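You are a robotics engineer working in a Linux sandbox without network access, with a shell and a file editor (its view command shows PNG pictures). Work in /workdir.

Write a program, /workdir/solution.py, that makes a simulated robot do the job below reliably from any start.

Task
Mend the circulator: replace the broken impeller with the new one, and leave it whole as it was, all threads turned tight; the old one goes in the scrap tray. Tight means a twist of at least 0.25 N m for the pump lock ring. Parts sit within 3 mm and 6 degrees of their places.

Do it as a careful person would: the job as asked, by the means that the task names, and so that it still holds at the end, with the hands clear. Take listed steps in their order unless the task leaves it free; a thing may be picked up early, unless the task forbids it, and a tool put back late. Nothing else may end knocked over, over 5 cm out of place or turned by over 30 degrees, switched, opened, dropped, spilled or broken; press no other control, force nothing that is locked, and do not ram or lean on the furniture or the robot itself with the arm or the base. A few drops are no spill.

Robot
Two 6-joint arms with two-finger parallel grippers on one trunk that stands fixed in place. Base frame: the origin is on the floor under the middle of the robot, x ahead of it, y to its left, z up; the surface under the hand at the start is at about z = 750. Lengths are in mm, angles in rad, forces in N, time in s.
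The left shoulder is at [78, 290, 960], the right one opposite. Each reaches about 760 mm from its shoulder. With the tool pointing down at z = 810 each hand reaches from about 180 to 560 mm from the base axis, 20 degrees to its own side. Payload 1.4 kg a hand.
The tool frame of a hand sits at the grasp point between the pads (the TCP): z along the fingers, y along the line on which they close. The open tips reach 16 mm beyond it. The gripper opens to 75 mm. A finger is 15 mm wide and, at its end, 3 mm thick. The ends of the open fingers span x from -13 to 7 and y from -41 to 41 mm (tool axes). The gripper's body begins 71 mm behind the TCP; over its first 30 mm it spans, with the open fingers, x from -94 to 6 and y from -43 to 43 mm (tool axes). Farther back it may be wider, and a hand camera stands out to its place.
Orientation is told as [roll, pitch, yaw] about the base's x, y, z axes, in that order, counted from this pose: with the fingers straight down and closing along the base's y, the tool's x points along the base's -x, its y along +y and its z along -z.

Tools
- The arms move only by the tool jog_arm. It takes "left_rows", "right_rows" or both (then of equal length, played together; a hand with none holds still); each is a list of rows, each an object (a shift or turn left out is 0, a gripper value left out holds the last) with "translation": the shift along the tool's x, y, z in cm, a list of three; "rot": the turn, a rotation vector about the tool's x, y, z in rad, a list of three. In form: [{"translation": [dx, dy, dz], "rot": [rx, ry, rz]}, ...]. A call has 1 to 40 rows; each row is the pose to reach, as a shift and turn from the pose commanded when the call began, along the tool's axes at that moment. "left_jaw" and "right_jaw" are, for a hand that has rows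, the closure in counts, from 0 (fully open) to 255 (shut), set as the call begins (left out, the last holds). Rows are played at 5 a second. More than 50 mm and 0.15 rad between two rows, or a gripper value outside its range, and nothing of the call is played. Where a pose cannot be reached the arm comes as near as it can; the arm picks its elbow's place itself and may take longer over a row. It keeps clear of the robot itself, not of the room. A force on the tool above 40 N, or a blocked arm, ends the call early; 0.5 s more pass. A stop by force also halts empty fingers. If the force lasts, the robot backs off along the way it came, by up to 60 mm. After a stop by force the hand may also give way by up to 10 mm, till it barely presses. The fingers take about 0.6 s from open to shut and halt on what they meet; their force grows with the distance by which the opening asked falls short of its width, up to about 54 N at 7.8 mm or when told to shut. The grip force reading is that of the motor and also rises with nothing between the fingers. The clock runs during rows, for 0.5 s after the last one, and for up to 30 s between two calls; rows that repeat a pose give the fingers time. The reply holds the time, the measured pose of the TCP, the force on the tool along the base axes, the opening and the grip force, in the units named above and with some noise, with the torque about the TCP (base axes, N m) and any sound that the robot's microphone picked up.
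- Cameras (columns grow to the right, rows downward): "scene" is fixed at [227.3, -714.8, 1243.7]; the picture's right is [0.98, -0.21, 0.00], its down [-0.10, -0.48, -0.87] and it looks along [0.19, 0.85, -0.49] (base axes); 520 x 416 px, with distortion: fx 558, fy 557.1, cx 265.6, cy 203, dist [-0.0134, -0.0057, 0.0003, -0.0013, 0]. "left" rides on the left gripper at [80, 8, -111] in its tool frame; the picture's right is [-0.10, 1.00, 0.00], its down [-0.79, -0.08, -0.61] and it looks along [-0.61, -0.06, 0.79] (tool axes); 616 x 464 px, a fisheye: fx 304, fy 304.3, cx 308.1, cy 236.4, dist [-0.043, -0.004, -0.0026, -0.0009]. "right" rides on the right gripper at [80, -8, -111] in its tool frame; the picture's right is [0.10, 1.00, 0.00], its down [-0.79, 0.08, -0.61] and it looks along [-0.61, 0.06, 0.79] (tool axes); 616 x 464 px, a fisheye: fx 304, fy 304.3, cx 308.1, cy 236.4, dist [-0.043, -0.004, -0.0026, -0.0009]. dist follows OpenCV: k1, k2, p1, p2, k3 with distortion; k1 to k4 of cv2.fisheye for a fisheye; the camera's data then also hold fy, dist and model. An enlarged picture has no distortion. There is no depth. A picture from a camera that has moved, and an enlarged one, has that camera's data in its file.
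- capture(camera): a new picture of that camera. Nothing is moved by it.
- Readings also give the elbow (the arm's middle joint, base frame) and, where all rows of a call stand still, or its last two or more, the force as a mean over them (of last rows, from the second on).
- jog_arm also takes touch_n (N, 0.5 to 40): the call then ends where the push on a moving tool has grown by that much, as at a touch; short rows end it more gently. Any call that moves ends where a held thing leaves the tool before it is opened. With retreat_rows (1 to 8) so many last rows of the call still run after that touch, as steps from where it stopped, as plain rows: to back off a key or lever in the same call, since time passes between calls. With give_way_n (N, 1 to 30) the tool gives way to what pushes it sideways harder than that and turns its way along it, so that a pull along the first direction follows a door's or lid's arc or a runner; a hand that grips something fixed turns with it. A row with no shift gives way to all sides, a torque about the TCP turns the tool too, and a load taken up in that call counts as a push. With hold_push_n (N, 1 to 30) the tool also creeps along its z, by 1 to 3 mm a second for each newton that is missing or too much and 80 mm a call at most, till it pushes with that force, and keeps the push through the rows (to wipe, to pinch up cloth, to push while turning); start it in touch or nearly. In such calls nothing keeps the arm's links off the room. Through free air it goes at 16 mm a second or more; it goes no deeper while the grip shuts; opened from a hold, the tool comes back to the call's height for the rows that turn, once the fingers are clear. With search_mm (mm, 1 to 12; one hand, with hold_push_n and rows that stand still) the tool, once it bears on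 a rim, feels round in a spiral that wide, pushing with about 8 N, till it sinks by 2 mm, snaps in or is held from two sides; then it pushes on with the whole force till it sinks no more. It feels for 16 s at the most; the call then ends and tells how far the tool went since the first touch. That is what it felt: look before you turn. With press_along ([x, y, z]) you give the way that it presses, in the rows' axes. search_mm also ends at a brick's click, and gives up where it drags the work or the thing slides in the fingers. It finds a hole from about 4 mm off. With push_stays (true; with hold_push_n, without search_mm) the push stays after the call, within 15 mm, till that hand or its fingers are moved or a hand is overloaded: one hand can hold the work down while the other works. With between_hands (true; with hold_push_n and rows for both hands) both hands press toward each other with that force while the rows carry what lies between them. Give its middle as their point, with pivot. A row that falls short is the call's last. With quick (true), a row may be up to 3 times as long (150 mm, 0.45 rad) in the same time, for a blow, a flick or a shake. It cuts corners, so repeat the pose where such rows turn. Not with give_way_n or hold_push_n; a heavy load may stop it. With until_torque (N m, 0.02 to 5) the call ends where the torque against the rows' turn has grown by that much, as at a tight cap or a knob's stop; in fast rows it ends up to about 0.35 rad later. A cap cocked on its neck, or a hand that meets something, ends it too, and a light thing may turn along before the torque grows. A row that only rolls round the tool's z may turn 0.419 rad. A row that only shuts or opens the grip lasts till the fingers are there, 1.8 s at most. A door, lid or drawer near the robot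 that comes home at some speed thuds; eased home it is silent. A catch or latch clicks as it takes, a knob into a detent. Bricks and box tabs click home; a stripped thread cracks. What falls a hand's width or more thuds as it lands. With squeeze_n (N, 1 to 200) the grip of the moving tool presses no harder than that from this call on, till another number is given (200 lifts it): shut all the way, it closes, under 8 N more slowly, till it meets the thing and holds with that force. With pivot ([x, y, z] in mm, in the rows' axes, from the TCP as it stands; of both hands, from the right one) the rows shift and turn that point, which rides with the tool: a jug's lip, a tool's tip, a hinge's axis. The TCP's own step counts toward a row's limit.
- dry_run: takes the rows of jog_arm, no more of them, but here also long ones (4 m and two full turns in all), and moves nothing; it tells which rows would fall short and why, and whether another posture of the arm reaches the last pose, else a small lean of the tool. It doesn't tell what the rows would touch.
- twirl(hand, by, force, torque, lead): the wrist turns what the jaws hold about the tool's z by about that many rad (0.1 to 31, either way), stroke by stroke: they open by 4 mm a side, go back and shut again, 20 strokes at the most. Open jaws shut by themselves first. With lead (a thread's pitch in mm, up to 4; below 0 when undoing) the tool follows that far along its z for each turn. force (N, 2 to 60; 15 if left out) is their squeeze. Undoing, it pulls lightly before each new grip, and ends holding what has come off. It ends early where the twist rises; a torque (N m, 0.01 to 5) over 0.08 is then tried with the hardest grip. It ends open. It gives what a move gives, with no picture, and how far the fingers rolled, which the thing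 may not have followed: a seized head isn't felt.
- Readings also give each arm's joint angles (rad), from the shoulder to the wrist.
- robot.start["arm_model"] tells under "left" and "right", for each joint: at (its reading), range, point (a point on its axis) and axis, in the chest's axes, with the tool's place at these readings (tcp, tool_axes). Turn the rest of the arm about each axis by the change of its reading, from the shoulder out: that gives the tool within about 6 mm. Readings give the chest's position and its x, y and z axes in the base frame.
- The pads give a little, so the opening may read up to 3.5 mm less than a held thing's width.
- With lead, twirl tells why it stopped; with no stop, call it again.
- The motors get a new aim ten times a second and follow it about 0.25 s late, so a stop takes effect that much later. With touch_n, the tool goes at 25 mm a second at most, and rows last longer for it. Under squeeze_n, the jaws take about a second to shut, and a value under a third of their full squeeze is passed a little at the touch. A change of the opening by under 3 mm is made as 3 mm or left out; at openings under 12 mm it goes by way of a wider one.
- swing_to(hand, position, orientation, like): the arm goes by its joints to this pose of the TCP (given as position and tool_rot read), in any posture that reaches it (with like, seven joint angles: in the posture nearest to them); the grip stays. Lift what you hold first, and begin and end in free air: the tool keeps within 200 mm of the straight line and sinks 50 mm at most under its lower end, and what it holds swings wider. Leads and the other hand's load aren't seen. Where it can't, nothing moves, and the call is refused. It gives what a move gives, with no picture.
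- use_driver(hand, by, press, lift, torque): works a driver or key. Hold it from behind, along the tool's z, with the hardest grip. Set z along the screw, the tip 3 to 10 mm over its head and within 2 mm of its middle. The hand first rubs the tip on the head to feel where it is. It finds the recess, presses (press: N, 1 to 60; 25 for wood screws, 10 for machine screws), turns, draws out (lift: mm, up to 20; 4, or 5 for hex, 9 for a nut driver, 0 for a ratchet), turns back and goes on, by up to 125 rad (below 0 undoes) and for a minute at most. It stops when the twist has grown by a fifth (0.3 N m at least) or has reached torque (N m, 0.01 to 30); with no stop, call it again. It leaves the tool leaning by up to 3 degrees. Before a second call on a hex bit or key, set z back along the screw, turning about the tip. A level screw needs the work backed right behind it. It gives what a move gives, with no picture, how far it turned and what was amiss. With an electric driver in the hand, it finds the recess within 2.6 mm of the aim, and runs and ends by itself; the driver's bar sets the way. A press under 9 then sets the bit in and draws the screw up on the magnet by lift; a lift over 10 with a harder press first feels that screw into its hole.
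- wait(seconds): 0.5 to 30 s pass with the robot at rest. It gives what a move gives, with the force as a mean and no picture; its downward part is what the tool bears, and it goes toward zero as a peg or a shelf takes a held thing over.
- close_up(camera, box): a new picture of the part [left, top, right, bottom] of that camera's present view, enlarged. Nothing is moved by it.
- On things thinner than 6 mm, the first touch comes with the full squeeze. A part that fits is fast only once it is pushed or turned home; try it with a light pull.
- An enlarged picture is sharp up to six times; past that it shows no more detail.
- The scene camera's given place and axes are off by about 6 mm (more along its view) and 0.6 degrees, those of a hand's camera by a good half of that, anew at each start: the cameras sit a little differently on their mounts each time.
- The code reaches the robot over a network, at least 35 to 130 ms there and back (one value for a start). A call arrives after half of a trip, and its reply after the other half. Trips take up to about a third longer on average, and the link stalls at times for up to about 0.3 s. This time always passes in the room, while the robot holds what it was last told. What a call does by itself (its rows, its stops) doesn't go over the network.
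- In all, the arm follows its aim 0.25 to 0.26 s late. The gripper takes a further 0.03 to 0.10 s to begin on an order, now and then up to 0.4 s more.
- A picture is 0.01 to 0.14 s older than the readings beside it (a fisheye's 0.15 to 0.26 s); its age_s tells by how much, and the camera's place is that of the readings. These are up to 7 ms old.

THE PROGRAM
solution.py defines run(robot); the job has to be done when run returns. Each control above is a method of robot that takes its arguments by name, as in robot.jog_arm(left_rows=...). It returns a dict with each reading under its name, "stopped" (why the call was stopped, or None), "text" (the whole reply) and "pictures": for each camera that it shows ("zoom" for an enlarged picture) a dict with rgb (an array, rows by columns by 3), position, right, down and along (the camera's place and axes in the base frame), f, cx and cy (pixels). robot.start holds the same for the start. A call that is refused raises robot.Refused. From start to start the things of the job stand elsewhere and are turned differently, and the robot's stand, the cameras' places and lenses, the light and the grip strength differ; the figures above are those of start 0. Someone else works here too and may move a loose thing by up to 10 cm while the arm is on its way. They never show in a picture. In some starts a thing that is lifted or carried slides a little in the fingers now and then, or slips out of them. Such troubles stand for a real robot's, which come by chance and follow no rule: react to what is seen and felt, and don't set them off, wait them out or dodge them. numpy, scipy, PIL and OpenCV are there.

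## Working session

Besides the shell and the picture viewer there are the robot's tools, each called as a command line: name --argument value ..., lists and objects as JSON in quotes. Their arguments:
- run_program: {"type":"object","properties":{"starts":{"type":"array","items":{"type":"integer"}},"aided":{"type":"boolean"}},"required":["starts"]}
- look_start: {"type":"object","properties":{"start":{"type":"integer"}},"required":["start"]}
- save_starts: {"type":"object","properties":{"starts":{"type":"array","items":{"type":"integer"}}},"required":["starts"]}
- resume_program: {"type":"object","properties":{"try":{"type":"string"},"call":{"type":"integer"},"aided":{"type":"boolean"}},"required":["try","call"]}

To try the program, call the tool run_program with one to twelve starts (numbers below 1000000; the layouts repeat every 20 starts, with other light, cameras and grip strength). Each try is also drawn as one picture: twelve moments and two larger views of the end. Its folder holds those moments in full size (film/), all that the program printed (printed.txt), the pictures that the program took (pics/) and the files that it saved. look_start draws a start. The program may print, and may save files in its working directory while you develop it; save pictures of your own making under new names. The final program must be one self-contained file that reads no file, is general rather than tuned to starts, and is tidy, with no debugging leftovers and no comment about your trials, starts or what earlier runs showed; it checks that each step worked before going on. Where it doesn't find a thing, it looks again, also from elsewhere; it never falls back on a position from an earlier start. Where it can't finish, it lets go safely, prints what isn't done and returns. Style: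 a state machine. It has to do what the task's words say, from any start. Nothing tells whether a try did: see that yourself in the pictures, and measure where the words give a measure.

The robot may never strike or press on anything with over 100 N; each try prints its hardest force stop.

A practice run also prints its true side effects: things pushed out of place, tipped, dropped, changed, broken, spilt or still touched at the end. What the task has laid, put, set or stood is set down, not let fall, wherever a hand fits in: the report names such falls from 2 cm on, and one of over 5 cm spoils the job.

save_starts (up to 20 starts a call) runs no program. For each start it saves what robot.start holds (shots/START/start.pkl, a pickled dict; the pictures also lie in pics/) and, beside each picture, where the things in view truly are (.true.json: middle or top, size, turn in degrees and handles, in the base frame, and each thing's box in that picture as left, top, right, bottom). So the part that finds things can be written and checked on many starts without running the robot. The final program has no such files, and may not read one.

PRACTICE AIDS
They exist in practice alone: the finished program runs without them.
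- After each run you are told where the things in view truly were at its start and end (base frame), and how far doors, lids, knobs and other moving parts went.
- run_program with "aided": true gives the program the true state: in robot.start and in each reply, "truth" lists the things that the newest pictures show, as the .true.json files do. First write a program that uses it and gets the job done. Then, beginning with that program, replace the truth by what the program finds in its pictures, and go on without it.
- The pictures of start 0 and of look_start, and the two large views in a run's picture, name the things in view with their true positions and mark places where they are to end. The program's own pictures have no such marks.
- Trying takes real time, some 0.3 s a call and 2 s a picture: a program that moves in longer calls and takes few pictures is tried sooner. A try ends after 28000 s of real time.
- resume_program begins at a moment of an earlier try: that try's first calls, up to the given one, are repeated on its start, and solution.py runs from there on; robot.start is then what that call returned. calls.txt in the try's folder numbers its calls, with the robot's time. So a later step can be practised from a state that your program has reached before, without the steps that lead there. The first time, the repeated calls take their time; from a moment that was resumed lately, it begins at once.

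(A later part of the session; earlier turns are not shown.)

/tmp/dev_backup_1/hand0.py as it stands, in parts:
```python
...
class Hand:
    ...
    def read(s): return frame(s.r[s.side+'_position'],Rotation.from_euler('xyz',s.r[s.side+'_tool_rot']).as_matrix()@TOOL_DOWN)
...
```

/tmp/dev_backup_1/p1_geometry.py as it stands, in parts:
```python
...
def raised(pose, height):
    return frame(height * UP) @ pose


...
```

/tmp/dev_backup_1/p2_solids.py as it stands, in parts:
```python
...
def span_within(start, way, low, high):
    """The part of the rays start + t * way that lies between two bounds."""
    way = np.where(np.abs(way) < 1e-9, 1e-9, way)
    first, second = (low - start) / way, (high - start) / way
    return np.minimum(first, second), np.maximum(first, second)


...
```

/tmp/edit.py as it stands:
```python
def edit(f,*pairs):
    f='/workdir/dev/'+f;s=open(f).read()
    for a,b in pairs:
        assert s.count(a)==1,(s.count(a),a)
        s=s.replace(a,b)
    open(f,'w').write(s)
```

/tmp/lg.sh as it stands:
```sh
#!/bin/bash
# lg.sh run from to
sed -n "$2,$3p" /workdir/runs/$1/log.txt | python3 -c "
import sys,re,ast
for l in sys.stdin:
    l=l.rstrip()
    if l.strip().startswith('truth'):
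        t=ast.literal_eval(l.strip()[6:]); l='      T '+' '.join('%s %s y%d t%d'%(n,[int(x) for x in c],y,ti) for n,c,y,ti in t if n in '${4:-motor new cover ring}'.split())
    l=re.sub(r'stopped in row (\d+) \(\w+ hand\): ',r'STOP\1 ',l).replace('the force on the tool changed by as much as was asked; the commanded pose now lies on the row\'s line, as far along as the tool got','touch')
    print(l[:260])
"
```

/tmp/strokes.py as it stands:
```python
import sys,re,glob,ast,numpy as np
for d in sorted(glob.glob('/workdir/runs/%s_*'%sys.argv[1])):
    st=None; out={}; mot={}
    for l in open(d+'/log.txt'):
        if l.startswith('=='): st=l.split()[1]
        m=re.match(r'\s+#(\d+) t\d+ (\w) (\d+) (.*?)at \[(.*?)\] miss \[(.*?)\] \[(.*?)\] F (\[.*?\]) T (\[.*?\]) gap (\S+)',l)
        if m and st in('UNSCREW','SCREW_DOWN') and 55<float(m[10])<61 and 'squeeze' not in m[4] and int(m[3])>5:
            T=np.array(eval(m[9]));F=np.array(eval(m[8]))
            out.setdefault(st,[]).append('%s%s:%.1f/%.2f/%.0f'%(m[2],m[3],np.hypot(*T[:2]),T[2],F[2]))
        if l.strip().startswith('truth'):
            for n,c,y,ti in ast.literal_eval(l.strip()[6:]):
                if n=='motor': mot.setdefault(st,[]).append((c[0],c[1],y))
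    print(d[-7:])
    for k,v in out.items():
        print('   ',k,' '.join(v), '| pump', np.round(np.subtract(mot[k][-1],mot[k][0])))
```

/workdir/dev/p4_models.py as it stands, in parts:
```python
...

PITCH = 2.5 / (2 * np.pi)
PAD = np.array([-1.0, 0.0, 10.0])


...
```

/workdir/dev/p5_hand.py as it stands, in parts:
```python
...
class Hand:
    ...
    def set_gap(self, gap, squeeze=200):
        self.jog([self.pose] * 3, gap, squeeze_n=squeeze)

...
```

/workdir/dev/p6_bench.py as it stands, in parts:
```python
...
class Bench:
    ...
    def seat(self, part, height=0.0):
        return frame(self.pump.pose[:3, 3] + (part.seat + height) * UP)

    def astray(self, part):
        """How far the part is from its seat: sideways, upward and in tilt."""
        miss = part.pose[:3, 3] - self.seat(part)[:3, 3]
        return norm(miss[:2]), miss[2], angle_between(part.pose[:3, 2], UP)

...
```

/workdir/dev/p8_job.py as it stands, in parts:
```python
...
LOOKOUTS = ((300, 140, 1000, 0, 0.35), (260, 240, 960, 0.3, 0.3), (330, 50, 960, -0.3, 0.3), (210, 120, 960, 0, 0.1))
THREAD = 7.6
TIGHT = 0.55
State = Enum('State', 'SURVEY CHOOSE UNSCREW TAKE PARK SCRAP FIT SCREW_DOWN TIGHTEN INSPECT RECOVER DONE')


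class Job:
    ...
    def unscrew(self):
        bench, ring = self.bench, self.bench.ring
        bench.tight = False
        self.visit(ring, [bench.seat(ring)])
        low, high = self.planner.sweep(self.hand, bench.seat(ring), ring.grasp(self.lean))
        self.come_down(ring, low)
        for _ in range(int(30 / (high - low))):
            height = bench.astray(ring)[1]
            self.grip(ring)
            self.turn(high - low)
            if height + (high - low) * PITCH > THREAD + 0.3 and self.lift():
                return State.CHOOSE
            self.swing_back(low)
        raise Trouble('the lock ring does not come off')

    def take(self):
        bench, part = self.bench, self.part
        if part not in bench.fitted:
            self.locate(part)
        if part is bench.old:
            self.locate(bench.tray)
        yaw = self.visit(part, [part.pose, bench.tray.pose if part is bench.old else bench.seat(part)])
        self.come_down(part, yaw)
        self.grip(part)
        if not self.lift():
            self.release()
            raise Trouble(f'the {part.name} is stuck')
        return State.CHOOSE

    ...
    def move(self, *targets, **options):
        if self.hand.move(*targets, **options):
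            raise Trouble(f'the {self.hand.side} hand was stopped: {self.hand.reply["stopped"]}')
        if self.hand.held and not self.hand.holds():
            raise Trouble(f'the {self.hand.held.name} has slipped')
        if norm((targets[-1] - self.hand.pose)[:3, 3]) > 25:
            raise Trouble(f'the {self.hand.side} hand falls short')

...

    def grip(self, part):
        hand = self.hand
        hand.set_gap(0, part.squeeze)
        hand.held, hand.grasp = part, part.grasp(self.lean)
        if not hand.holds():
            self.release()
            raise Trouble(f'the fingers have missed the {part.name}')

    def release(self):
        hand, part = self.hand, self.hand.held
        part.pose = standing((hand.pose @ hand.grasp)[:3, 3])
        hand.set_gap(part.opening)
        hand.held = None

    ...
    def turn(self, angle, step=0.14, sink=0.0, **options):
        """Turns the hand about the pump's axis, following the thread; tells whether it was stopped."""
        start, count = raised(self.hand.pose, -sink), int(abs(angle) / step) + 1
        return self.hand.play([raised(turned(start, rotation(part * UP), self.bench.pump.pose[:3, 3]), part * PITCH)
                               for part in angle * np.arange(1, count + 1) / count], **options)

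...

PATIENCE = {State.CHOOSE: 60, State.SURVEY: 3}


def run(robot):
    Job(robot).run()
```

```bash
cd /workdir; cat dev/resume.py dev/build.py; L=$(grep -n "== SCREW_DOWN" runs/021_start30/log.txt | sed -n 6p | cut -d: -f1); /tmp/lg.sh 021_start30 $L $((L+120)) "motor ring" | grep -v "fit " | cut -c1-230
```

```text
# usage: resume.py run_dir call [STATE] [extra.py]
import sys,pickle,base64,subprocess,zlib
run,call=sys.argv[1],int(sys.argv[2])
recs=[]
with open(run+'/states.pkl','rb') as f:
    while True:
        try: recs.append(pickle.load(f))
        except EOFError: break
d=[r for r in recs if r['calls']==call][-1]
rest=sys.argv[3:]
if rest and not rest[0].endswith('.py'): d['state']=rest.pop(0)
open('/tmp/x_resume.py','w').write('''BLOB=%r
def resumed(robot):
    import base64,zlib
    d=pickle.loads(zlib.decompress(base64.b64decode(BLOB)))
    job=Job.__new__(Job);job.robot,job.bench=robot,Bench();job.hands=[Hand.__new__(Hand),Hand.__new__(Hand)]
    job.planner=Planner(job.bench,job.hands);named=dev_load(d,job.bench,job.hands)
    for h in job.hands: h.robot=robot;h.reply=robot.capture(camera=h.side);h.lens=View(h.reply['pictures'][h.side])
    r=robot.wait(seconds=.5)
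    for h in job.hands: h.reply=r
    DEV['calls']=d['calls']+3
    job.surveyed=True;job.hand=job.hands[d['hand']=='right'];job.part=named.get(d['part']);job.lean=d['lean']
    job.bench.bare=np.unpackbits(d['bare'])[:job.bench.bare.size].reshape(job.bench.bare.shape)>0
    return job,State[d['state']]
def run(robot):
    job,state=resumed(robot);job.run(state)
'''%base64.b64encode(zlib.compress(pickle.dumps(d))))
subprocess.run(['python3','/workdir/dev/build.py','/tmp/x_resume.py']+rest);print(d['state'],d['part'])
import sys,glob,re
# usage: build.py [final] [extra files]
final='final' in sys.argv
files=sorted(glob.glob('/workdir/dev/p[1-9]_*.py'))
if not final: files=['/workdir/dev/p0_dev.py']+files+[a for a in sys.argv[1:] if a.endswith('.py')]
text='\n\n\n'.join(open(f).read().strip('\n') for f in files)+'\n'
if final: text=''.join(l for l in text.splitlines(True) if not l.rstrip().endswith('# dev'))
open('/workdir/solution.py','w').write(text)
compile(text,'solution.py','exec');print(len(text.splitlines()),'lines')
== SCREW_DOWN None call 381 t618
   plan left 0.2 0.0
      #382 t620 l 3  at [359.8  92.5 910.6] miss [-0.8 -1.1  2.6] [-0.4  0.  -0.5] F [0.4, -0.3, 0.3] T [0.03, 0.0, 0.02] gap 75.0 lee 0.58
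   look lock ring from pump [-0.62 -0.11 71.8 ] tilt [0.02 0.  ] in tool [13.32  2.78 88.23] error [1.54 2.36 1.14] [-1.82  0.39  5.45]
      T motor [358, 92, 792] y-77 t0 ring [358, 92, 830] y-142 t0
      #384 t624 l 13  at [362.6  91.  907.8] miss [-0.1  0.2 -0.2] [ 0.  -0.3 -0.1] F [-1.0, 0.8, -0.1] T [-0.02, -0.02, -0.01] gap 75.0 lee 0.25
      #385 t625 l 3  at [363.   90.8 882.2] miss [0.3 0.  1.3] [ 0.1 -0.1  0.2] F [0.2, 0.2, 0.3] T [0.01, 0.0, -0.02] gap 75.0 lee 0.25
      #386 t626 l 2  at [363.   90.7 876.6] miss [ 0.3 -0.1 -0.3] [-0.2  0.3  0.2] F [-0.1, -0.4, -0.3] T [-0.01, -0.02, -0.04] gap 75.0 lee 0.25
   look lock ring from pump [-0.05 -0.14 71.62] tilt [-0.21  0.25] in tool [11.53  8.56 53.83] error [10.34  3.01  1.25] [-1.08 -0.76  5.76]
      T motor [358, 92, 792] y-77 t0 ring [358, 92, 830] y-142 t0
      #388 t628 l 3  at [363.4  92.4 860.3] miss [ 0.2  1.6 -2.4] [0.3 0.2 0.1] F [-0.9, 1.2, 1.6] T [0.05, -0.02, 0.01] gap 75.0 lee 0.25
      #389 t629 l 2  at [362.9  90.6 860.2] miss [-0.3 -0.2  1.5] [ 0.3  0.  -0. ] F [0.3, 0.3, -0.2] T [-0.02, 0.04, 0.0] gap 75.0 lee 0.25
   look lock ring from pump [-0.32 -0.22 71.59] tilt [-0.36  0.17] in tool [ 6.35  0.29 38.15] error [10.95  4.34  1.24] [-0.88 -0.94  5.97]
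      T motor [358, 92, 792] y-77 t0 ring [358, 92, 830] y-142 t0
      #391 t631 l 2  at [363.7  89.7 851.5] miss [ 0.7 -0.9  0.8] [-0.5 -0.4 -0.2] F [0.7, 0.0, 0.5] T [-0.02, -0.01, -0.02] gap 75.0 lee 0.26
      #392 t632 l 2  at [361.9  90.8 845.8] miss [-1.1  0.2 -0.4] [-0.1  0.1 -0.2] F [-0.9, 0.4, 0.7] T [-0.01, 0.01, 0.0] gap 75.0 lee 0.26
      #393 t633 l 2  at [362.9  90.3 842.9] miss [-0.1 -0.3 -0.3] [ 0.2 -0.   0.3] F [-1.2, 1.2, 0.6] T [0.01, -0.01, -0.01] gap 75.0 lee 0.24
      #394 t634 l 3 {'squeeze_n': 200, 'left_jaw': 255} at [363.4  90.2 842.9] miss [ 0.5 -0.1  0. ] [-0.  -0.1 -0. ] F [-0.2, 0.0, 0.4] T [-0.09, -0.09, -0.03] gap 58.1 lee 0.25
      #395 t643 l 40 {'until_torque': 0.3} at [372.3  93.3 842.4] miss [ 9.9 -3.4  3.4] [ 0.2 -2.8  0.5] F [-0.1, 1.0, 1.0] T [-0.07, -0.41, 0.05] gap 58.1 lee 0.72
      #396 t644 l 5 {'until_torque': 0.3} at [374.4  92.7 842.7] miss [11.2 -4.4  3.8] [-0.2 -3.   0.6] F [0.1, 1.1, 0.1] T [-0.17, -0.28, -0.04] gap 58.1 lee 0.71 STOP4 the torque grew by the amount asked; the commanded pose is n
      #397 t646 l 3 {'squeeze_n': 200, 'left_jaw': 0} at [374.3  92.7 842.5] miss [-0.1  0.  -0.2] [-0.3  0.1 -0.2] F [0.4, 0.0, 0.1] T [0.01, -0.04, -0.01] gap 75.0 lee 0.71
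      #398 t649 l 14  at [371.3  89.6 867.3] miss [-1.9 -0.1  0.5] [-0.2  0.5 -0.2] F [0.0, 0.2, -0.5] T [-0.04, 0.01, -0.02] gap 75.0 lee 0.66
      #399 t650 l 2  at [373.7  89.7 862.5] miss [ 0.5 -0.   1.7] [-0.   0.1  0.2] F [-0.1, 0.4, -0.1] T [-0.02, -0.03, -0.04] gap 75.0 lee 0.66
      #400 t651 l 2  at [373.2  90.5 856.6] miss [-0.   0.8 -0.2] [ 0.1 -0.2  0.3] F [0.1, 0.2, 0.1] T [0.01, -0.01, -0.01] gap 75.0 lee 0.67
   look lock ring from pump [-0.6  -0.01 70.37] tilt [-0.27  0.03] in tool [ 7.62  4.97 35.3 ] error [2.38 3.08 1.13] [-1.84  0.23  5.59]
      T motor [358, 92, 792] y-77 t0 ring [358, 92, 829] y69 t0
      #402 t653 l 2  at [358.8  95.4 845.2] miss [-1.7  1.7 -4.2] [ 0.   0.9 -0.1] F [0.6, -0.9, -1.0] T [-0.03, 0.03, -0.01] gap 75.0 lee 0.70
      #403 t654 l 2  at [361.5  93.6 845.2] miss [ 1.  -0.1  0.3] [ 0.  -0.3 -0.1] F [-0.4, 0.4, 0.2] T [-0.01, -0.01, 0.0] gap 75.0 lee 0.71
      #404 t655 l 2  at [361.7  92.7 844.6] miss [ 1.2 -1.   2.7] [-0.1 -0.3  0.4] F [-0.5, -1.0, 0.9] T [-0.02, 0.01, 0.0] gap 75.0 lee 0.71
      #405 t656 l 2  at [361.1  93.7 841.7] miss [ 0.6 -0.   0.3] [ 0.  -0.1 -0. ] F [1.0, -0.4, 0.6] T [0.04, -0.02, -0.02] gap 75.0 lee 0.71
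== TIGHTEN None call 405 t656
      #406 t658 l 3 {'squeeze_n': 200, 'left_jaw': 255} at [360.8  93.1 841.2] miss [-0.3 -0.6 -0.5] [-0.1 -0.1  0.1] F [1.0, -0.2, 0.5] T [-0.02, 0.07, 0.0] gap 58.4 lee 0.71
      #407 t659 l 4  at [360.9  93.  841.1] miss [ 0.1 -0.2 -0.1] [-0.1  0.   0.6] F [-0.7, 0.6, -0.1] T [-0.02, -0.1, 0.04] gap 58.4 lee 0.71
      #408 t660 l 4  at [361.1  93.6 841. ] miss [ 0.2  0.5 -0.1] [-0.  -0.1  0. ] F [1.4, -1.8, 0.2] T [0.46, 0.19, 0.02] gap 58.4 lee 0.71
      #409 t662 l 4  at [361.1  93.3 840.9] miss [ 0.  -0.4 -0.1] [-0.  -0.1 -0.2] F [0.2, -0.8, 0.2] T [0.31, 0.05, 0.03] gap 58.4 lee 0.71
      #410 t663 l 4  at [361.3  93.2 840.9] miss [ 0.2 -0.2  0. ] [0.1 0.  0.1] F [1.1, -0.1, 0.4] T [0.2, 0.03, 0.03] gap 58.4 lee 0.71
      #411 t664 l 4  at [361.5  93.2 840.9] miss [ 0.2 -0.1  0. ] [-0.  -0.1  0.1] F [-0.1, -0.6, 0.1] T [0.24, 0.04, 0.04] gap 58.4 lee 0.71
      #412 t666 l 4  at [361.7  93.2 841. ] miss [ 0.2 -0.1  0.1] [-0.  -0.1  0.1] F [0.7, 0.2, 0.0] T [0.01, 0.1, 0.02] gap 58.4 lee 0.71
      #413 t667 l 4  at [362.   93.3 841.1] miss [ 0.3 -0.   0.1] [-0.  -0.1 -0.3] F [0.2, -1.5, 1.4] T [0.26, 0.04, 0.04] gap 58.4 lee 0.71
      #414 t669 l 4  at [362.2  93.3 841. ] miss [ 0.2 -0.1 -0.1] [0.1 0.  0.2] F [0.5, -1.1, 0.1] T [0.23, -0.02, 0.01] gap 58.4 lee 0.71
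      #415 t670 l 4  at [362.5  93.  841.1] miss [ 0.3 -0.4  0.1] [-0.  -0.1 -0.1] F [0.7, -1.6, 1.0] T [0.27, 0.0, 0.05] gap 58.4 lee 0.71
      #416 t672 l 4  at [362.7  92.9 841.1] miss [ 0.2 -0.2  0. ] [-0.  -0.1  0.1] F [0.7, -1.6, 1.2] T [0.26, -0.03, 0.01] gap 58.4 lee 0.71
      #417 t673 l 4  at [362.6  92.6 841.2] miss [-0.1 -0.4  0.1] [ 0.  -0.2  0. ] F [1.7, -0.6, 0.7] T [0.31, 0.11, 0.01] gap 58.4 lee 0.71
      #418 t674 l 4  at [363.1  93.4 841. ] miss [ 0.5  0.7 -0.2] [-0.1 -0.   0.1] F [-0.5, -0.8, 0.2] T [0.31, -0.16, 0.04] gap 58.4 lee 0.71
      #419 t676 l 4  at [363.2  93.3 841. ] miss [ 0.1 -0.1  0. ] [-0.  -0.1  0.1] F [0.1, -0.6, 1.2] T [0.35, -0.17, 0.04] gap 58.4 lee 0.71
      #420 t677 l 4  at [363.4  93.1 841. ] miss [ 0.2 -0.2  0. ] [ 0.1  0.  -0.4] F [-0.3, -1.3, -1.0] T [0.38, -0.17, 0.03] gap 58.4 lee 0.71
      #421 t679 l 4  at [363.6  93.  841. ] miss [ 0.2 -0.1  0. ] [ 0.1 -0.1  0.3] F [0.1, -0.7, 1.0] T [0.34, -0.11, 0.07] gap 58.4 lee 0.71
      #422 t680 l 4  at [363.9  92.7 841.1] miss [ 0.3 -0.3  0.1] [-0.1 -0.   0.2] F [1.2, -1.9, 0.2] T [0.34, -0.2, 0.12] gap 58.4 lee 0.71
      #423 t681 l 4  at [364.2  92.9 841.1] miss [0.3 0.2 0. ] [ 0.  -0.1  0.3] F [0.4, -2.7, 1.1] T [0.32, -0.09, 0.15] gap 58.4 lee 0.71
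      #424 t683 l 4  at [364.3  92.7 841. ] miss [ 0.1 -0.2 -0.1] [ 0.  -0.   0.2] F [0.0, -3.5, 1.3] T [0.44, -0.28, 0.2] gap 58.4 lee 0.71
      #425 t684 l 4  at [364.3  92.5 841.1] miss [ 0.  -0.2  0.1] [ 0.1 -0.   0.8] F [-1.2, -3.5, 0.4] T [0.31, -0.23, 0.24] gap 58.4 lee 0.71
   twists [0.0, 0.04, 0.02, 0.03, 0.03, 0.04, 0.02, 0.04, 0.01, 0.05, 0.01, 0.01, 0.04, 0.04, 0.03, 0.07, 0.12, 0.15, 0.2, 0.24]
      #426 t686 l 3 {'squeeze_n': 200, 'left_jaw': 0} at [362.5  93.3 840.9] miss [-1.8  0.8 -0.2] [-0.1  0.5 -1.7] F [0.1, -0.1, 0.1] T [-0.01, 0.0, 0.02] gap 75.0 lee 0.71
      #427 t688 l 8  at [359.8  96.2 904.1] miss [-2.7  2.9 -3.9] [ 0.5  0.8 -0.3] F [-0.7, 1.1, -1.3] T [0.02, -0.04, 0.0] gap 75.0 lee 0.62
   look lock ring from pump [-0.22 -0.14 69.85] tilt [-0.3  -0.21] in tool [ 6.24  1.78 83.96] error [-0.96  5.63  0.56] [-1.24  1.18  5.6 ]
      T motor [358, 92, 792] y-77 t0 ring [358, 92, 828] y27 t0
== CHOOSE None call 428 t688
== SCREW_DOWN None call 428 t688
   plan left 0.2 0.0
      #429 t691 l 8  at [360.1  91.3 911.8] miss [-0.7 -2.1  3.8] [-0.6 -0.  -0.6] F [-1.5, -0.5, -0.2] T [-0.02, 0.0, 0.04] gap 75.0 lee 0.60
   look lock ring from pump [-0.52 -0.15 70.42] tilt [-0.11  0.04] in tool [18.59  7.77 89.76] error [1.18 1.81 1.01] [-1.94  0.51  5.37]
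      T motor [358, 92, 792] y-77 t0 ring [358, 92, 828] y27 t0
      #431 t695 l 13  at [364.2  90.8 908.9] miss [1.4 0.1 0.9] [-0.  -0.1  0.4] F [1.1, -0.1, 0.1] T [0.01, -0.01, -0.04] gap 75.0 lee 0.24
      #432 t696 l 3  at [363.4  91.1 879.8] miss [0.6 0.4 0.3] [-0.  -0.2  0.2] F [0.2, 1.0, 0.4] T [0.01, 0.0, 0.04] gap 75.0 lee 0.25
      #433 t697 l 2  at [363.   91.5 876. ] miss [0.2 0.8 0.5] [0.1 0.1 0.3] F [-0.4, 0.8, 0.7] T [-0.01, 0.03, -0.02] gap 75.0 lee 0.25
   look lock ring from pump [-0.09 -0.1  70.18] tilt [-0.29  0.05] in tool [14.11  8.77 54.57] error [10.28  3.67  1.66] [-1.1  -0.8   5.91]
      T motor [358, 92, 792] y-77 t0 ring [358, 92, 828] y27 t0
      #435 t699 l 3  at [363.4  91.2 861. ] miss [ 0.2  0.4 -0.3] [ 0.1 -0.2 -0.1] F [0.5, -0.3, -0.3] T [0.03, 0.04, 0.01] gap 75.0 lee 0.25
      #436 t700 l 2  at [363.1  91.2 858.1] miss [-0.1  0.4  0.8] [ 0.1 -0.2 -0.1] F [0.3, 1.1, -0.2] T [0.0, -0.01, 0.0] gap 75.0 lee 0.25
   look lock ring from pump [-0.27 -0.14 70.14] tilt [-0.36 -0.03] in tool [ 6.07  0.58 37.24] error [10.91  4.36  1.44] [-0.9  -0.92  5.99]
      T motor [358, 92, 792] y-77 t0 ring [358, 92, 828] y27 t0
      #438 t702 l 2  at [362.6  89.7 848.4] miss [-0.4 -1.  -0.8] [-0.1  0.2 -0.1] F [0.0, 0.4, 0.6] T [0.02, 0.0, 0.02] gap 75.0 lee 0.25
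      #439 t703 l 2  at [362.9  90.4 844.7] miss [-0.1 -0.3  0. ] [-0.1  0.2  0. ] F [0.1, 0.4, 0.7] T [0.07, 0.01, -0.01] gap 75.0 lee 0.25
      #440 t704 l 2  at [363.1  90.2 842.5] miss [ 0.1 -0.5  0.8] [-0.1  0.1 -0. ] F [0.0, -0.1, -0.5] T [0.02, 0.01, 0.0] gap 75.0 lee 0.25
      #441 t705 l 3 {'squeeze_n': 200, 'left_jaw': 255} at [363.3  90.4 840.5] miss [ 0.2  0.2 -2. ] [-0.1 -0.2  0.1] F [0.2, 0.5, 0.9] T [-0.07, -0.09, 0.01] gap 58.2 lee 0.25
      #442 t706 l 40 {'until_torque': 0.3} at [363.1  90.  840.7] miss [ 0.7 -6.7  4.1] [ -0.1  -0.2 133.9] F [-0.2, 1.8, -0.1] T [-0.11, -0.18, -0.11] gap 58.2 lee 0.28 STOP3 the torque grew by the amount asked; the commanded pos
      #443 t708 l 3 {'squeeze_n': 200, 'left_jaw': 0} at [363.4  90.2 840.6] miss [ 0.3  0.2 -0.1] [0. 0. 0.] F [-0.5, 0.2, -1.2] T [-0.02, 0.03, -0.04] gap 75.0 lee 0.28
      #444 t711 l 14  at [361.6  93.5 863.8] miss [ 0.4  0.7 -0.9] [0.2 0.3 0.6] F [1.3, -1.6, 0.8] T [0.01, 0.0, 0.03] gap 75.0 lee 0.69
      #445 t712 l 2  at [361.2  92.3 860. ] miss [-0.  -0.5  1.3] [ 0.  -0.1  0.4] F [0.0, 0.4, -0.3] T [0.04, 0.02, 0.02] gap 75.0 lee 0.69
      #446 t713 l 2  at [361.4  92.3 855.5] miss [ 0.2 -0.5  0.8] [-0.2 -0.4  0.1] F [0.5, -0.2, 0.6] T [0.02, 0.01, 0.04] gap 75.0 lee 0.70
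   look lock ring from pump [-0.28  0.1  69.89] tilt [-0.15 -0.05] in tool [-3.51  2.77 36.35] error [3.32 3.93 0.94] [-1.88  0.49  5.64]
      T motor [358, 92, 792] y-77 t0 ring [358, 92, 828] y26 t0
      #448 t714 l 2  at [360.3  93.5 849. ] miss [-0.6 -0.2  0.1] [-0.2  0.  -0.5] F [-1.2, 0.2, 0.6] T [-0.01, 0.02, -0.01] gap 75.0 lee 0.70
      #449 t716 l 2  at [360.   94.1 844.9] miss [-0.9  0.4  0.5] [ 0.   0.5 -0.4] F [-0.7, 0.0, 0.6] T [0.02, 0.05, 0.01] gap 75.0 lee 0.70
      #450 t716 l 2  at [362.6  92.6 842.5] miss [ 1.7 -1.1  1.1] [ 0.1 -0.4  0.1] F [0.0, 0.6, 0.0] T [0.0, -0.01, -0.04] gap 75.0 lee 0.71
      #451 t718 l 2  at [360.   94.2 839.2] miss [-0.9  0.5 -1.7] [ 0.2 -0.2  0.1] F [0.4, -0.4, -0.1] T [-0.04, 0.01, 0.03] gap 75.0 lee 0.71
== TIGHTEN None call 451 t718
      #452 t719 l 3 {'squeeze_n': 200, 'left_jaw': 255} at [360.3  94.4 839.2] miss [0.3 0.2 0. ] [-0.1  0.   0.1] F [0.4, 1.1, 0.0] T [-0.18, -0.04, -0.03] gap 58.4 lee 0.72
      #453 t720 l 4  at [360.2  94.2 839.2] miss [-0.1 -0.4  0. ] [0.1 0.1 2. ] F [-0.3, -1.1, 0.6] T [0.24, 0.05, 0.25] gap 58.4 lee 0.71
      #454 t722 l 4  at [360.4  94.3 839.2] miss [ 0.2 -0.1  0. ] [-0.1  0.1  0.7] F [-0.9, -2.1, 0.5] T [0.25, -0.01, 0.36] gap 58.4 lee 0.71
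      #455 t723 l 4  at [360.8  94.8 839. ] miss [ 0.4  0.3 -0.2] [-0.   0.   0.9] F [-0.6, -1.1, -0.8] T [0.28, -0.1, 0.48] gap 58.4 lee 0.71
      #456 t724 l 4  at [360.5  94.8 839.1] miss [-0.3 -0.1  0.1] [-0.  -0.1  0.7] F [-0.1, -3.4, 2.8] T [0.42, 0.01, 0.61] gap 58.4 lee 0.72
   twists [0.0, 0.25, 0.36, 0.48, 0.61]
      #457 t726 l 3 {'squeeze_n': 200, 'left_jaw': 0} at [360.4  96.4 839. ] miss [-0.1  1.6 -0.1] [ 0.5  0.2 -3.5] F [-0.7, 0.8, 0.9] T [0.03, -0.05, -0.04] gap 75.0 lee 0.71
      #458 t728 l 8  at [359.9  97.2 903.8] miss [-0.5  0.8 -4.2] [-0.2  0.4 -0.7] F [0.2, 0.4, 0.2] T [0.03, -0.01, 0.02] gap 75.0 lee 0.61
   look lock ring from pump [-0.63 -0.17 70.47] tilt [-0.06  0.24] in tool [10.   -2.37 82.79] error [1.18 2.84 0.75] [-1.74  0.46  5.88]
      T motor [358, 92, 792] y-77 t0 ring [358, 92, 828] y21 t0
== CHOOSE None call 459 t728
== INSPECT None call 459 t728
```

```bash
cd /workdir; cp -r dev /tmp/dev_backup_2; cat > /tmp/e.py <<'E'
exec(open('/tmp/edit.py').read())
edit('p8_job.py',
("""        self.release()
        self.move(raised(self.hand.pose, 26)""","""        self.release()
        ring.pose = self.bench.seat(ring, self.bench.astray(ring)[1])
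        self.move(raised(self.hand.pose, 26)"""),
("""    def grip(self, part):
        hand = self.hand
        hand.set_gap(0, part.squeeze)""","""    def grip(self, part, squeeze=None):
        hand = self.hand
        hand.set_gap(0, squeeze or part.squeeze)"""),
("""            self.grip(ring)
            if self.turn(low - high""","""            self.grip(ring, 20)
            if self.turn(low - high"""))
E
python3 /tmp/e.py; python3 dev/resume.py runs/021_start46 329; sed -n 325,331p runs/021_start46/calls.txt | cut -c1-200
```

```text
1410 lines
SCREW_DOWN None
325 498.1 s close_up
326 504.4 s jog_arm
327 505.7 s jog_arm
328 507.7 s jog_arm
329 507.7 s close_up
330 511.9 s jog_arm
331 511.9 s close_up
```

resume_program --try "021_start46" --call 329 --aided true

```text
start 46: the program ran to its end; ended at 679 s after 101 calls; force stops 0; side effects: none; picture: runs/022_start46/film.png
truly, at the start (base frame, mm): circulator motor middle [424.0, -1.0, 792.0], turned -97.0 degrees; new impeller middle [373.0, 179.0, 772.0], turned -132.0 degrees; pump cover middle [424.0, -1.0, 841.0], turned -97.0 degrees; pump lock ring middle [424.0, -1.0, 828.0], turned -97.0 degrees; scrap top [315.0, -186.0, 754.0], turned -82.0 degrees; scrap tray middle [315.0, -186.0, 764.0], turned -82.0 degrees; impeller board middle [362.0, 160.0, 755.0], turned -97.0 degrees; circulator leaflet middle [626.0, 55.0, 883.0], turned -89.0 degrees
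truly, at the end (base frame, mm): circulator motor middle [424.0, 0.0, 792.0], turned -97.0 degrees; pump cover middle [424.0, 0.0, 841.0], turned -104.0 degrees; pump lock ring middle [424.0, 0.0, 828.0], turned -39.0 degrees; broken impeller middle [320.0, -189.0, 768.0], turned -99.0 degrees; scrap top [315.0, -186.0, 754.0], turned -82.0 degrees; scrap tray middle [315.0, -186.0, 764.0], turned -82.0 degrees; impeller board middle [362.0, 160.0, 755.0], turned -97.0 degrees
truly, parts that move: pizza box left lid wing turns from 90 (shut) to 0 (open) degrees: 0 at the start, 0 to 0 on the way, 0 at the end; pizza box lid turns from 90 (shut) to 0 (open) degrees: 0 at the start, 0 to 0 on the way, 0 at the end; pizza box left back ear turns from 90 (shut) to 0 (open) degrees: 0 at the start, 0 to 0 on the way, 0 at the end
The circulator has its new impeller and is tight; the old one is in the scrap tray.
```

```bash
cd /workdir; python3 /tmp/strokes.py 022; /tmp/lg.sh 022_start46 1 200 "motor ring" | grep -E "until_t|jaw': 255|twists|TROUBLE|look|==" | cut -c1-230
```

```text
start46
    SCREW_DOWN r19:0.3/0.06/-0 r19:0.3/0.07/-0 r19:0.1/0.01/-0 r19:0.4/0.01/-0 r19:0.2/0.08/2 r19:0.4/0.03/-0 r40:0.2/-0.02/2 | pump [0. 0. 0.]
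== SCREW_DOWN None call 332 t509
   look lock ring from pump [-0.23 -0.12 77.01] tilt [ 0.01 -0.03] in tool [ 9.45  1.65 75.65] error [  6.73 -12.16  -8.12] [-4.22  3.89  0.4 ]
   look lock ring from pump [-0.22 -0.25 77.29] tilt [-0.17  0.15] in tool [ 6.65  3.08 56.42] error [  9.5  -14.33  -8.2 ] [-4.14  3.57  0.4 ]
   look lock ring from pump [-0.29 -0.29 77.36] tilt [-0.18  0.22] in tool [ 3.83  0.79 35.98] error [  9.85 -14.53  -7.99] [-4.15  3.49  0.41]
      #345 t527 r 3 {'squeeze_n': 20, 'right_jaw': 255} at [427.4   3.1 845.3] miss [ 0.8  0.1 -1.1] [ 0.2 -0.3  0. ] F [0.6, -0.3, 0.7] T [-0.01, 0.14, 0.03] gap 58.8 lee 0.42
      #346 t532 r 19 {'until_torque': 0.3} at [428.5   4.3 843.3] miss [ 1.7 -4.6  2. ] [-0.6 -0.2  0.1] F [-1.9, -4.3, -0.4] T [0.16, -0.26, 0.06] gap 58.8 lee 0.25
   look lock ring from pump [-0.46 -0.04 76.19] tilt [-0.41  0.17] in tool [ 2.97  1.1  32.59] error [  9.15 -14.35  -8.36] [-4.2   3.32  0.44]
      #355 t546 r 3 {'squeeze_n': 20, 'right_jaw': 255} at [426.2   2.4 844.4] miss [ 0.2 -0.5 -1.2] [-0.3 -0.1 -0. ] F [-1.8, -0.4, -0.4] T [0.08, 0.03, 0.02] gap 58.8 lee 0.42
      #356 t551 r 19 {'until_torque': 0.3} at [427.4   6.3 842.1] miss [ 0.2 -4.   1.7] [-0.6 -0.2  0.4] F [-1.3, -2.0, -0.4] T [0.19, -0.29, 0.07] gap 58.8 lee 0.25
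   look lock ring from pump [-0.41 -0.16 75.33] tilt [-0.36  0.25] in tool [ 4.05 -0.42 33.67] error [  9.12 -14.3   -7.97] [-4.22  3.35  0.45]
      #366 t566 r 3 {'squeeze_n': 20, 'right_jaw': 255} at [426.7   3.  842. ] miss [-0.7 -0.3 -2.4] [-0.3  0.   0.1] F [0.0, -0.8, -0.2] T [0.06, -0.01, 0.04] gap 58.8 lee 0.42
      #367 t571 r 19 {'until_torque': 0.3} at [427.7   5.7 839.9] miss [ 0.5 -3.7  1.9] [-0.3 -0.2  0.3] F [-0.6, -1.3, -0.2] T [0.05, -0.12, 0.01] gap 58.8 lee 0.25
   look lock ring from pump [-0.49 -0.16 74.36] tilt [-0.3   0.22] in tool [ 4.08 -0.2  32.37] error [  9.41 -14.38  -7.91] [-4.12  3.35  0.38]
      #376 t585 r 3 {'squeeze_n': 20, 'right_jaw': 255} at [426.6   2.6 844.6] miss [0.3 0.3 0.1] [-0.1  0.  -0.2] F [1.1, 0.6, 1.0] T [0.01, 0.09, 0.03] gap 58.8 lee 0.41
      #377 t589 r 19 {'until_torque': 0.3} at [427.7   6.2 841.5] miss [ 0.7 -3.5  0.9] [-1.2  0.1  0.2] F [-1.7, -2.1, -0.1] T [0.18, -0.4, 0.01] gap 59.1 lee 0.25
   look lock ring from pump [-0.38 -0.02 73.24] tilt [-0.36  0.1 ] in tool [ 5.01  0.02 33.  ] error [  9.04 -14.05  -8.03] [-4.17  3.36  0.5 ]
      #387 t604 r 3 {'squeeze_n': 20, 'right_jaw': 255} at [426.5   3.1 843.6] miss [-0.2  0.1 -0.8] [-0.   0.1  0. ] F [0.5, -0.3, 0.4] T [0.05, 0.17, 0.02] gap 58.5 lee 0.42
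      #388 t609 r 19 {'until_torque': 0.3} at [428.    5.9 841.3] miss [ 0.6 -3.4  1.7] [-0.7 -0.3  0.5] F [1.2, 0.0, 2.0] T [-0.14, 0.17, 0.08] gap 58.5 lee 0.25
   look lock ring from pump [-0.36 -0.15 72.38] tilt [-0.35  0.15] in tool [ 5.02  0.47 35.48] error [  8.97 -13.98  -8.05] [-4.16  3.38  0.48]
      #397 t623 r 3 {'squeeze_n': 20, 'right_jaw': 255} at [426.4   2.9 843.8] miss [0.4 0.2 0.4] [-0.1 -0.1 -0. ] F [1.5, 0.5, 1.5] T [0.01, 0.13, 0.06] gap 58.8 lee 0.42
      #398 t627 r 19 {'until_torque': 0.3} at [427.4   6.3 840.8] miss [-0.  -3.3  1. ] [-0.8 -0.1  0.2] F [-1.5, -1.5, -0.1] T [0.17, -0.31, 0.03] gap 58.8 lee 0.25
   look lock ring from pump [-0.43 -0.17 71.5 ] tilt [-0.33  0.19] in tool [ 3.72  0.04 36.09] error [  8.12 -13.    -7.58] [-4.15  3.4   0.5 ]
      #407 t642 r 3 {'squeeze_n': 20, 'right_jaw': 255} at [425.9   3.4 843.3] miss [-0.2  0.4 -0.5] [ 0.1  0.2 -0.2] F [-0.2, -0.8, -0.6] T [-0.02, -0.1, 0.02] gap 58.2 lee 0.42
      #408 t650 r 40 {'until_torque': 0.3} at [427.6   5.6 842.3] miss [-0.2 -4.   2.9] [-0.9 -0.1 13.5] F [0.9, 0.7, 1.5] T [-0.11, 0.12, -0.02] gap 58.2 lee 0.38 STOP37 the torque grew by the amount asked; the commanded pose is 
   look lock ring from pump [-0.15 -0.1  70.29] tilt [-0.01 -0.  ] in tool [ 3.36  0.24 35.63] error [  7.87 -13.74  -8.11] [-4.18  3.86  0.36]
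== TIGHTEN None call 416 t660
      #417 t661 r 3 {'squeeze_n': 200, 'right_jaw': 255} at [425.3   4.9 841. ] miss [ 0.2 -0.7 -0.2] [-0.2 -0.   0.1] F [0.3, -0.3, -0.9] T [0.04, 0.01, 0.03] gap 58.2 lee 0.42
   twists [0.0, 0.26, 0.35, 0.54, 0.6]
   look lock ring from pump [-0.22 -0.04 70.3 ] tilt [-0.05 -0.19] in tool [11.91 -0.91 84.07] error [  6.7  -12.07  -8.03] [-4.2   3.88  0.43]
== CHOOSE None call 424 t670
== INSPECT None call 424 t670
   look lock ring from pump [-0.18 -0.06 70.3 ] tilt [-0.   -0.09] in tool [11.86 -0.93 84.1 ] error [  6.76 -12.08  -8.  ] [-4.2   3.92  0.45]
   look old impeller from pump [ -97.92 -202.15    2.38] tilt [-0.89  1.62] in tool [ 28.04   3.12 150.88] error [  6.76 -12.08  -8.  ] [-4.2   3.92  0.45]
   look scrap tray from pump [-101.61 -198.57    0.29] tilt [3.9  1.09] in tool [ 32.06   6.77 152.03] error [  6.76 -12.08  -8.  ] [-4.2   3.92  0.45]
```

```bash
cd /workdir; cat > /tmp/e.py <<'E'
exec(open('/tmp/edit.py').read())
edit('p8_job.py',
("""THREAD = 7.6
TIGHT = 0.55
State = Enum('State', 'SURVEY CHOOSE UNSCREW TAKE PARK SCRAP FIT SCREW_DOWN TIGHTEN INSPECT RECOVER DONE')
""","""LOOSE_GRIP = 20
TIGHT = 0.55
State = Enum('State', 'SURVEY CHOOSE UNSCREW TAKE PARK SCRAP FIT SCREW_DOWN TIGHTEN INSPECT RECOVER DONE')
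PATIENCE = {State.CHOOSE: 60, State.SURVEY: 3}
"""),
("""PATIENCE = {State.CHOOSE: 60, State.SURVEY: 3}


def run""","""def run"""),
("""            height = bench.astray(ring)[1]
            self.grip(ring)
""","""            height = bench.astray(ring)[1]
            self.grip(ring, LOOSE_GRIP if height > 0.7 else ring.squeeze)
"""),
("""            self.grip(ring, 20)
            if self.turn(low - high, 0.06 if""","""            self.grip(ring, LOOSE_GRIP)
            if self.turn(low - high, 0.07 if"""))
edit('p4_models.py',("PITCH = 2.5 / (2 * np.pi)\n","PITCH = 2.5 / (2 * np.pi)\nTHREAD = 7.6\n"))
edit('p2_solids.py',("""    first, second = (low - start) / way, (high - start) / way
    return np.minimum(first, second), np.maximum(first, second)""","""    at_low, at_high = (low - start) / way, (high - start) / way
    return np.minimum(at_low, at_high), np.maximum(at_low, at_high)"""))
E
python3 /tmp/e.py; python3 dev/build.py; /tmp/lg.sh 021_start29 1 2000 "ring" | grep -A22 -B8 "left the tool" | cut -c1-220 | head -60
```

```text
1392 lines
      #293 t452 r 2  at [331.5 -41.  787. ] miss [0.2 0.2 1.1] [ 0.1 -0.2  0.1] F [0.9, -0.5, 0.7] T [0.0, 0.0, 0.04] gap 75.0 lee 0.80
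   fit 91 (091) lock ring 0.78 158
   look lock ring from pump [-148.12   17.76   -0.8 ] tilt [ 0.71 -0.45] in tool [ 7.23  0.67 37.32] error [ 2.02 -3.15 -1.94] [-1.59  0.45  1.63]
      T ring [334, -40, 758] y40 t0
      #295 t454 r 2  at [330.9 -40.8 777.4] miss [ 0.  -0.4 -0.6] [ 0.1  0.1 -0.4] F [0.0, -0.1, 0.7] T [-0.01, -0.02, 0.0] gap 75.0 lee 0.81
      #296 t455 r 2  at [330.1 -40.5 772.8] miss [-0.8 -0.1 -0.7] [ 0.2 -0.   0. ] F [0.0, -0.6, -0.2] T [-0.03, 0.02, -0.03] gap 75.0 lee 0.81
      #297 t456 r 2  at [329.9 -41.4 769.6] miss [-1.  -1.  -0.9] [-0.2  0.1 -0. ] F [-0.6, 0.1, 0.0] T [-0.01, 0.01, -0.02] gap 75.0 lee 0.81
      #298 t457 r 3 {'squeeze_n': 200, 'right_jaw': 255} at [330.  -41.4 769.4] miss [ 0.1  0.  -0.2] [-0.1  0.1 -0. ] F [0.5, 0.6, 0.2] T [-0.05, 0.02, 0.0] gap 58.5 lee 0.81
      #299 t460 r 13  at [330.7 -40.8 865.9] miss [  0.7   0.6 -42.1] [0.  0.4 0. ] F [1.5, 1.8, -0.2] T [0.01, -0.01, -0.01] gap 0.0 lee 0.73 STOP9 the held thing left the tool; the commanded pose is now the measured on
   TROUBLE the right hand was stopped: STOP9 the held thing left the tool; the commanded pose is now the measured one
== RECOVER lock ring call 299 t460
      #300 t461 r 3 {'squeeze_n': 200, 'right_jaw': 0} at [330.3 -41.2 865.5] miss [-0.4 -0.4 -0.4] [-0.1  0.  -0.1] F [0.2, -0.2, -0.3] T [0.01, -0.02, 0.0] gap 75.0 lee 0.73
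      #301 t463 r 6  at [329.2 -42.8 905.4] miss [-1.1 -1.6 -2.6] [-0.4  0.2  0.1] F [-0.2, -0.2, -0.1] T [0.01, -0.04, 0.02] gap 75.0 lee 0.68
   plan right 0.3 0.0
      #302 t465 r 3 {'squeeze_n': 200, 'right_jaw': 85} at [329.5 -43.  905.4] miss [ 0.3 -0.2  0. ] [ 0.2  0.1 -0.1] F [-0.1, 0.1, -0.3] T [0.0, -0.02, 0.04] gap 49.8 lee 0.68
      #303 t468 r 11  at [475.6 -52.1 913.5] miss [-0.   2.1  5.5] [ 0.5 -0.7  0.2] F [-2.0, -0.2, 0.0] T [0.01, 0.0, 0.0] gap 49.8 lee 0.32
   fit 92 (092) pump 0.88 420
   fit 93 (092) cover 0.81 183
   look cover from pump [-1.07  0.27 74.57] tilt [-0.12  0.13] in tool [23.42 -4.48 87.03] error [ 1.1  -1.58 -0.8 ] [-1.6   0.34  1.85]
      T ring [332, -37, 758] y45 t0
== CHOOSE lock ring call 304 t468
== TAKE lock ring call 304 t468
   plan right 0.3 0.0
      #305 t470 r 3 {'squeeze_n': 200, 'right_jaw': 0} at [474.7 -50.5 914.4] miss [ 0.   0.1 -0.2] [-0.2  0.1 -0.1] F [-0.3, -0.8, 0.7] T [0.04, -0.01, -0.02] gap 75.0 lee 0.32
      #306 t473 r 8  at [329.9 -37.4 907. ] miss [ 1.8 -0.1 -1. ] [-0.3  0.5  0.2] F [1.3, 1.2, -0.4] T [-0.05, 0.04, 0.06] gap 75.0 lee 0.65
   fit 94 (094) lock ring 0.03 7
   fit 95 (094) lock ring 0.08 15
   fit 96 (096) lock ring 0.05 11
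   fit 97 (096) lock ring 0.13 27
   fit 98 (096) lock ring 0.9 184
   look lock ring from pump [-145.77   21.26   -0.92] tilt [ 0.01 -0.65] in tool [ 40.55   4.85 152.68] error [ 1.1  -1.58 -0.8 ] [-1.6   0.34  1.85]
      T ring [332, -37, 758] y45 t0
```

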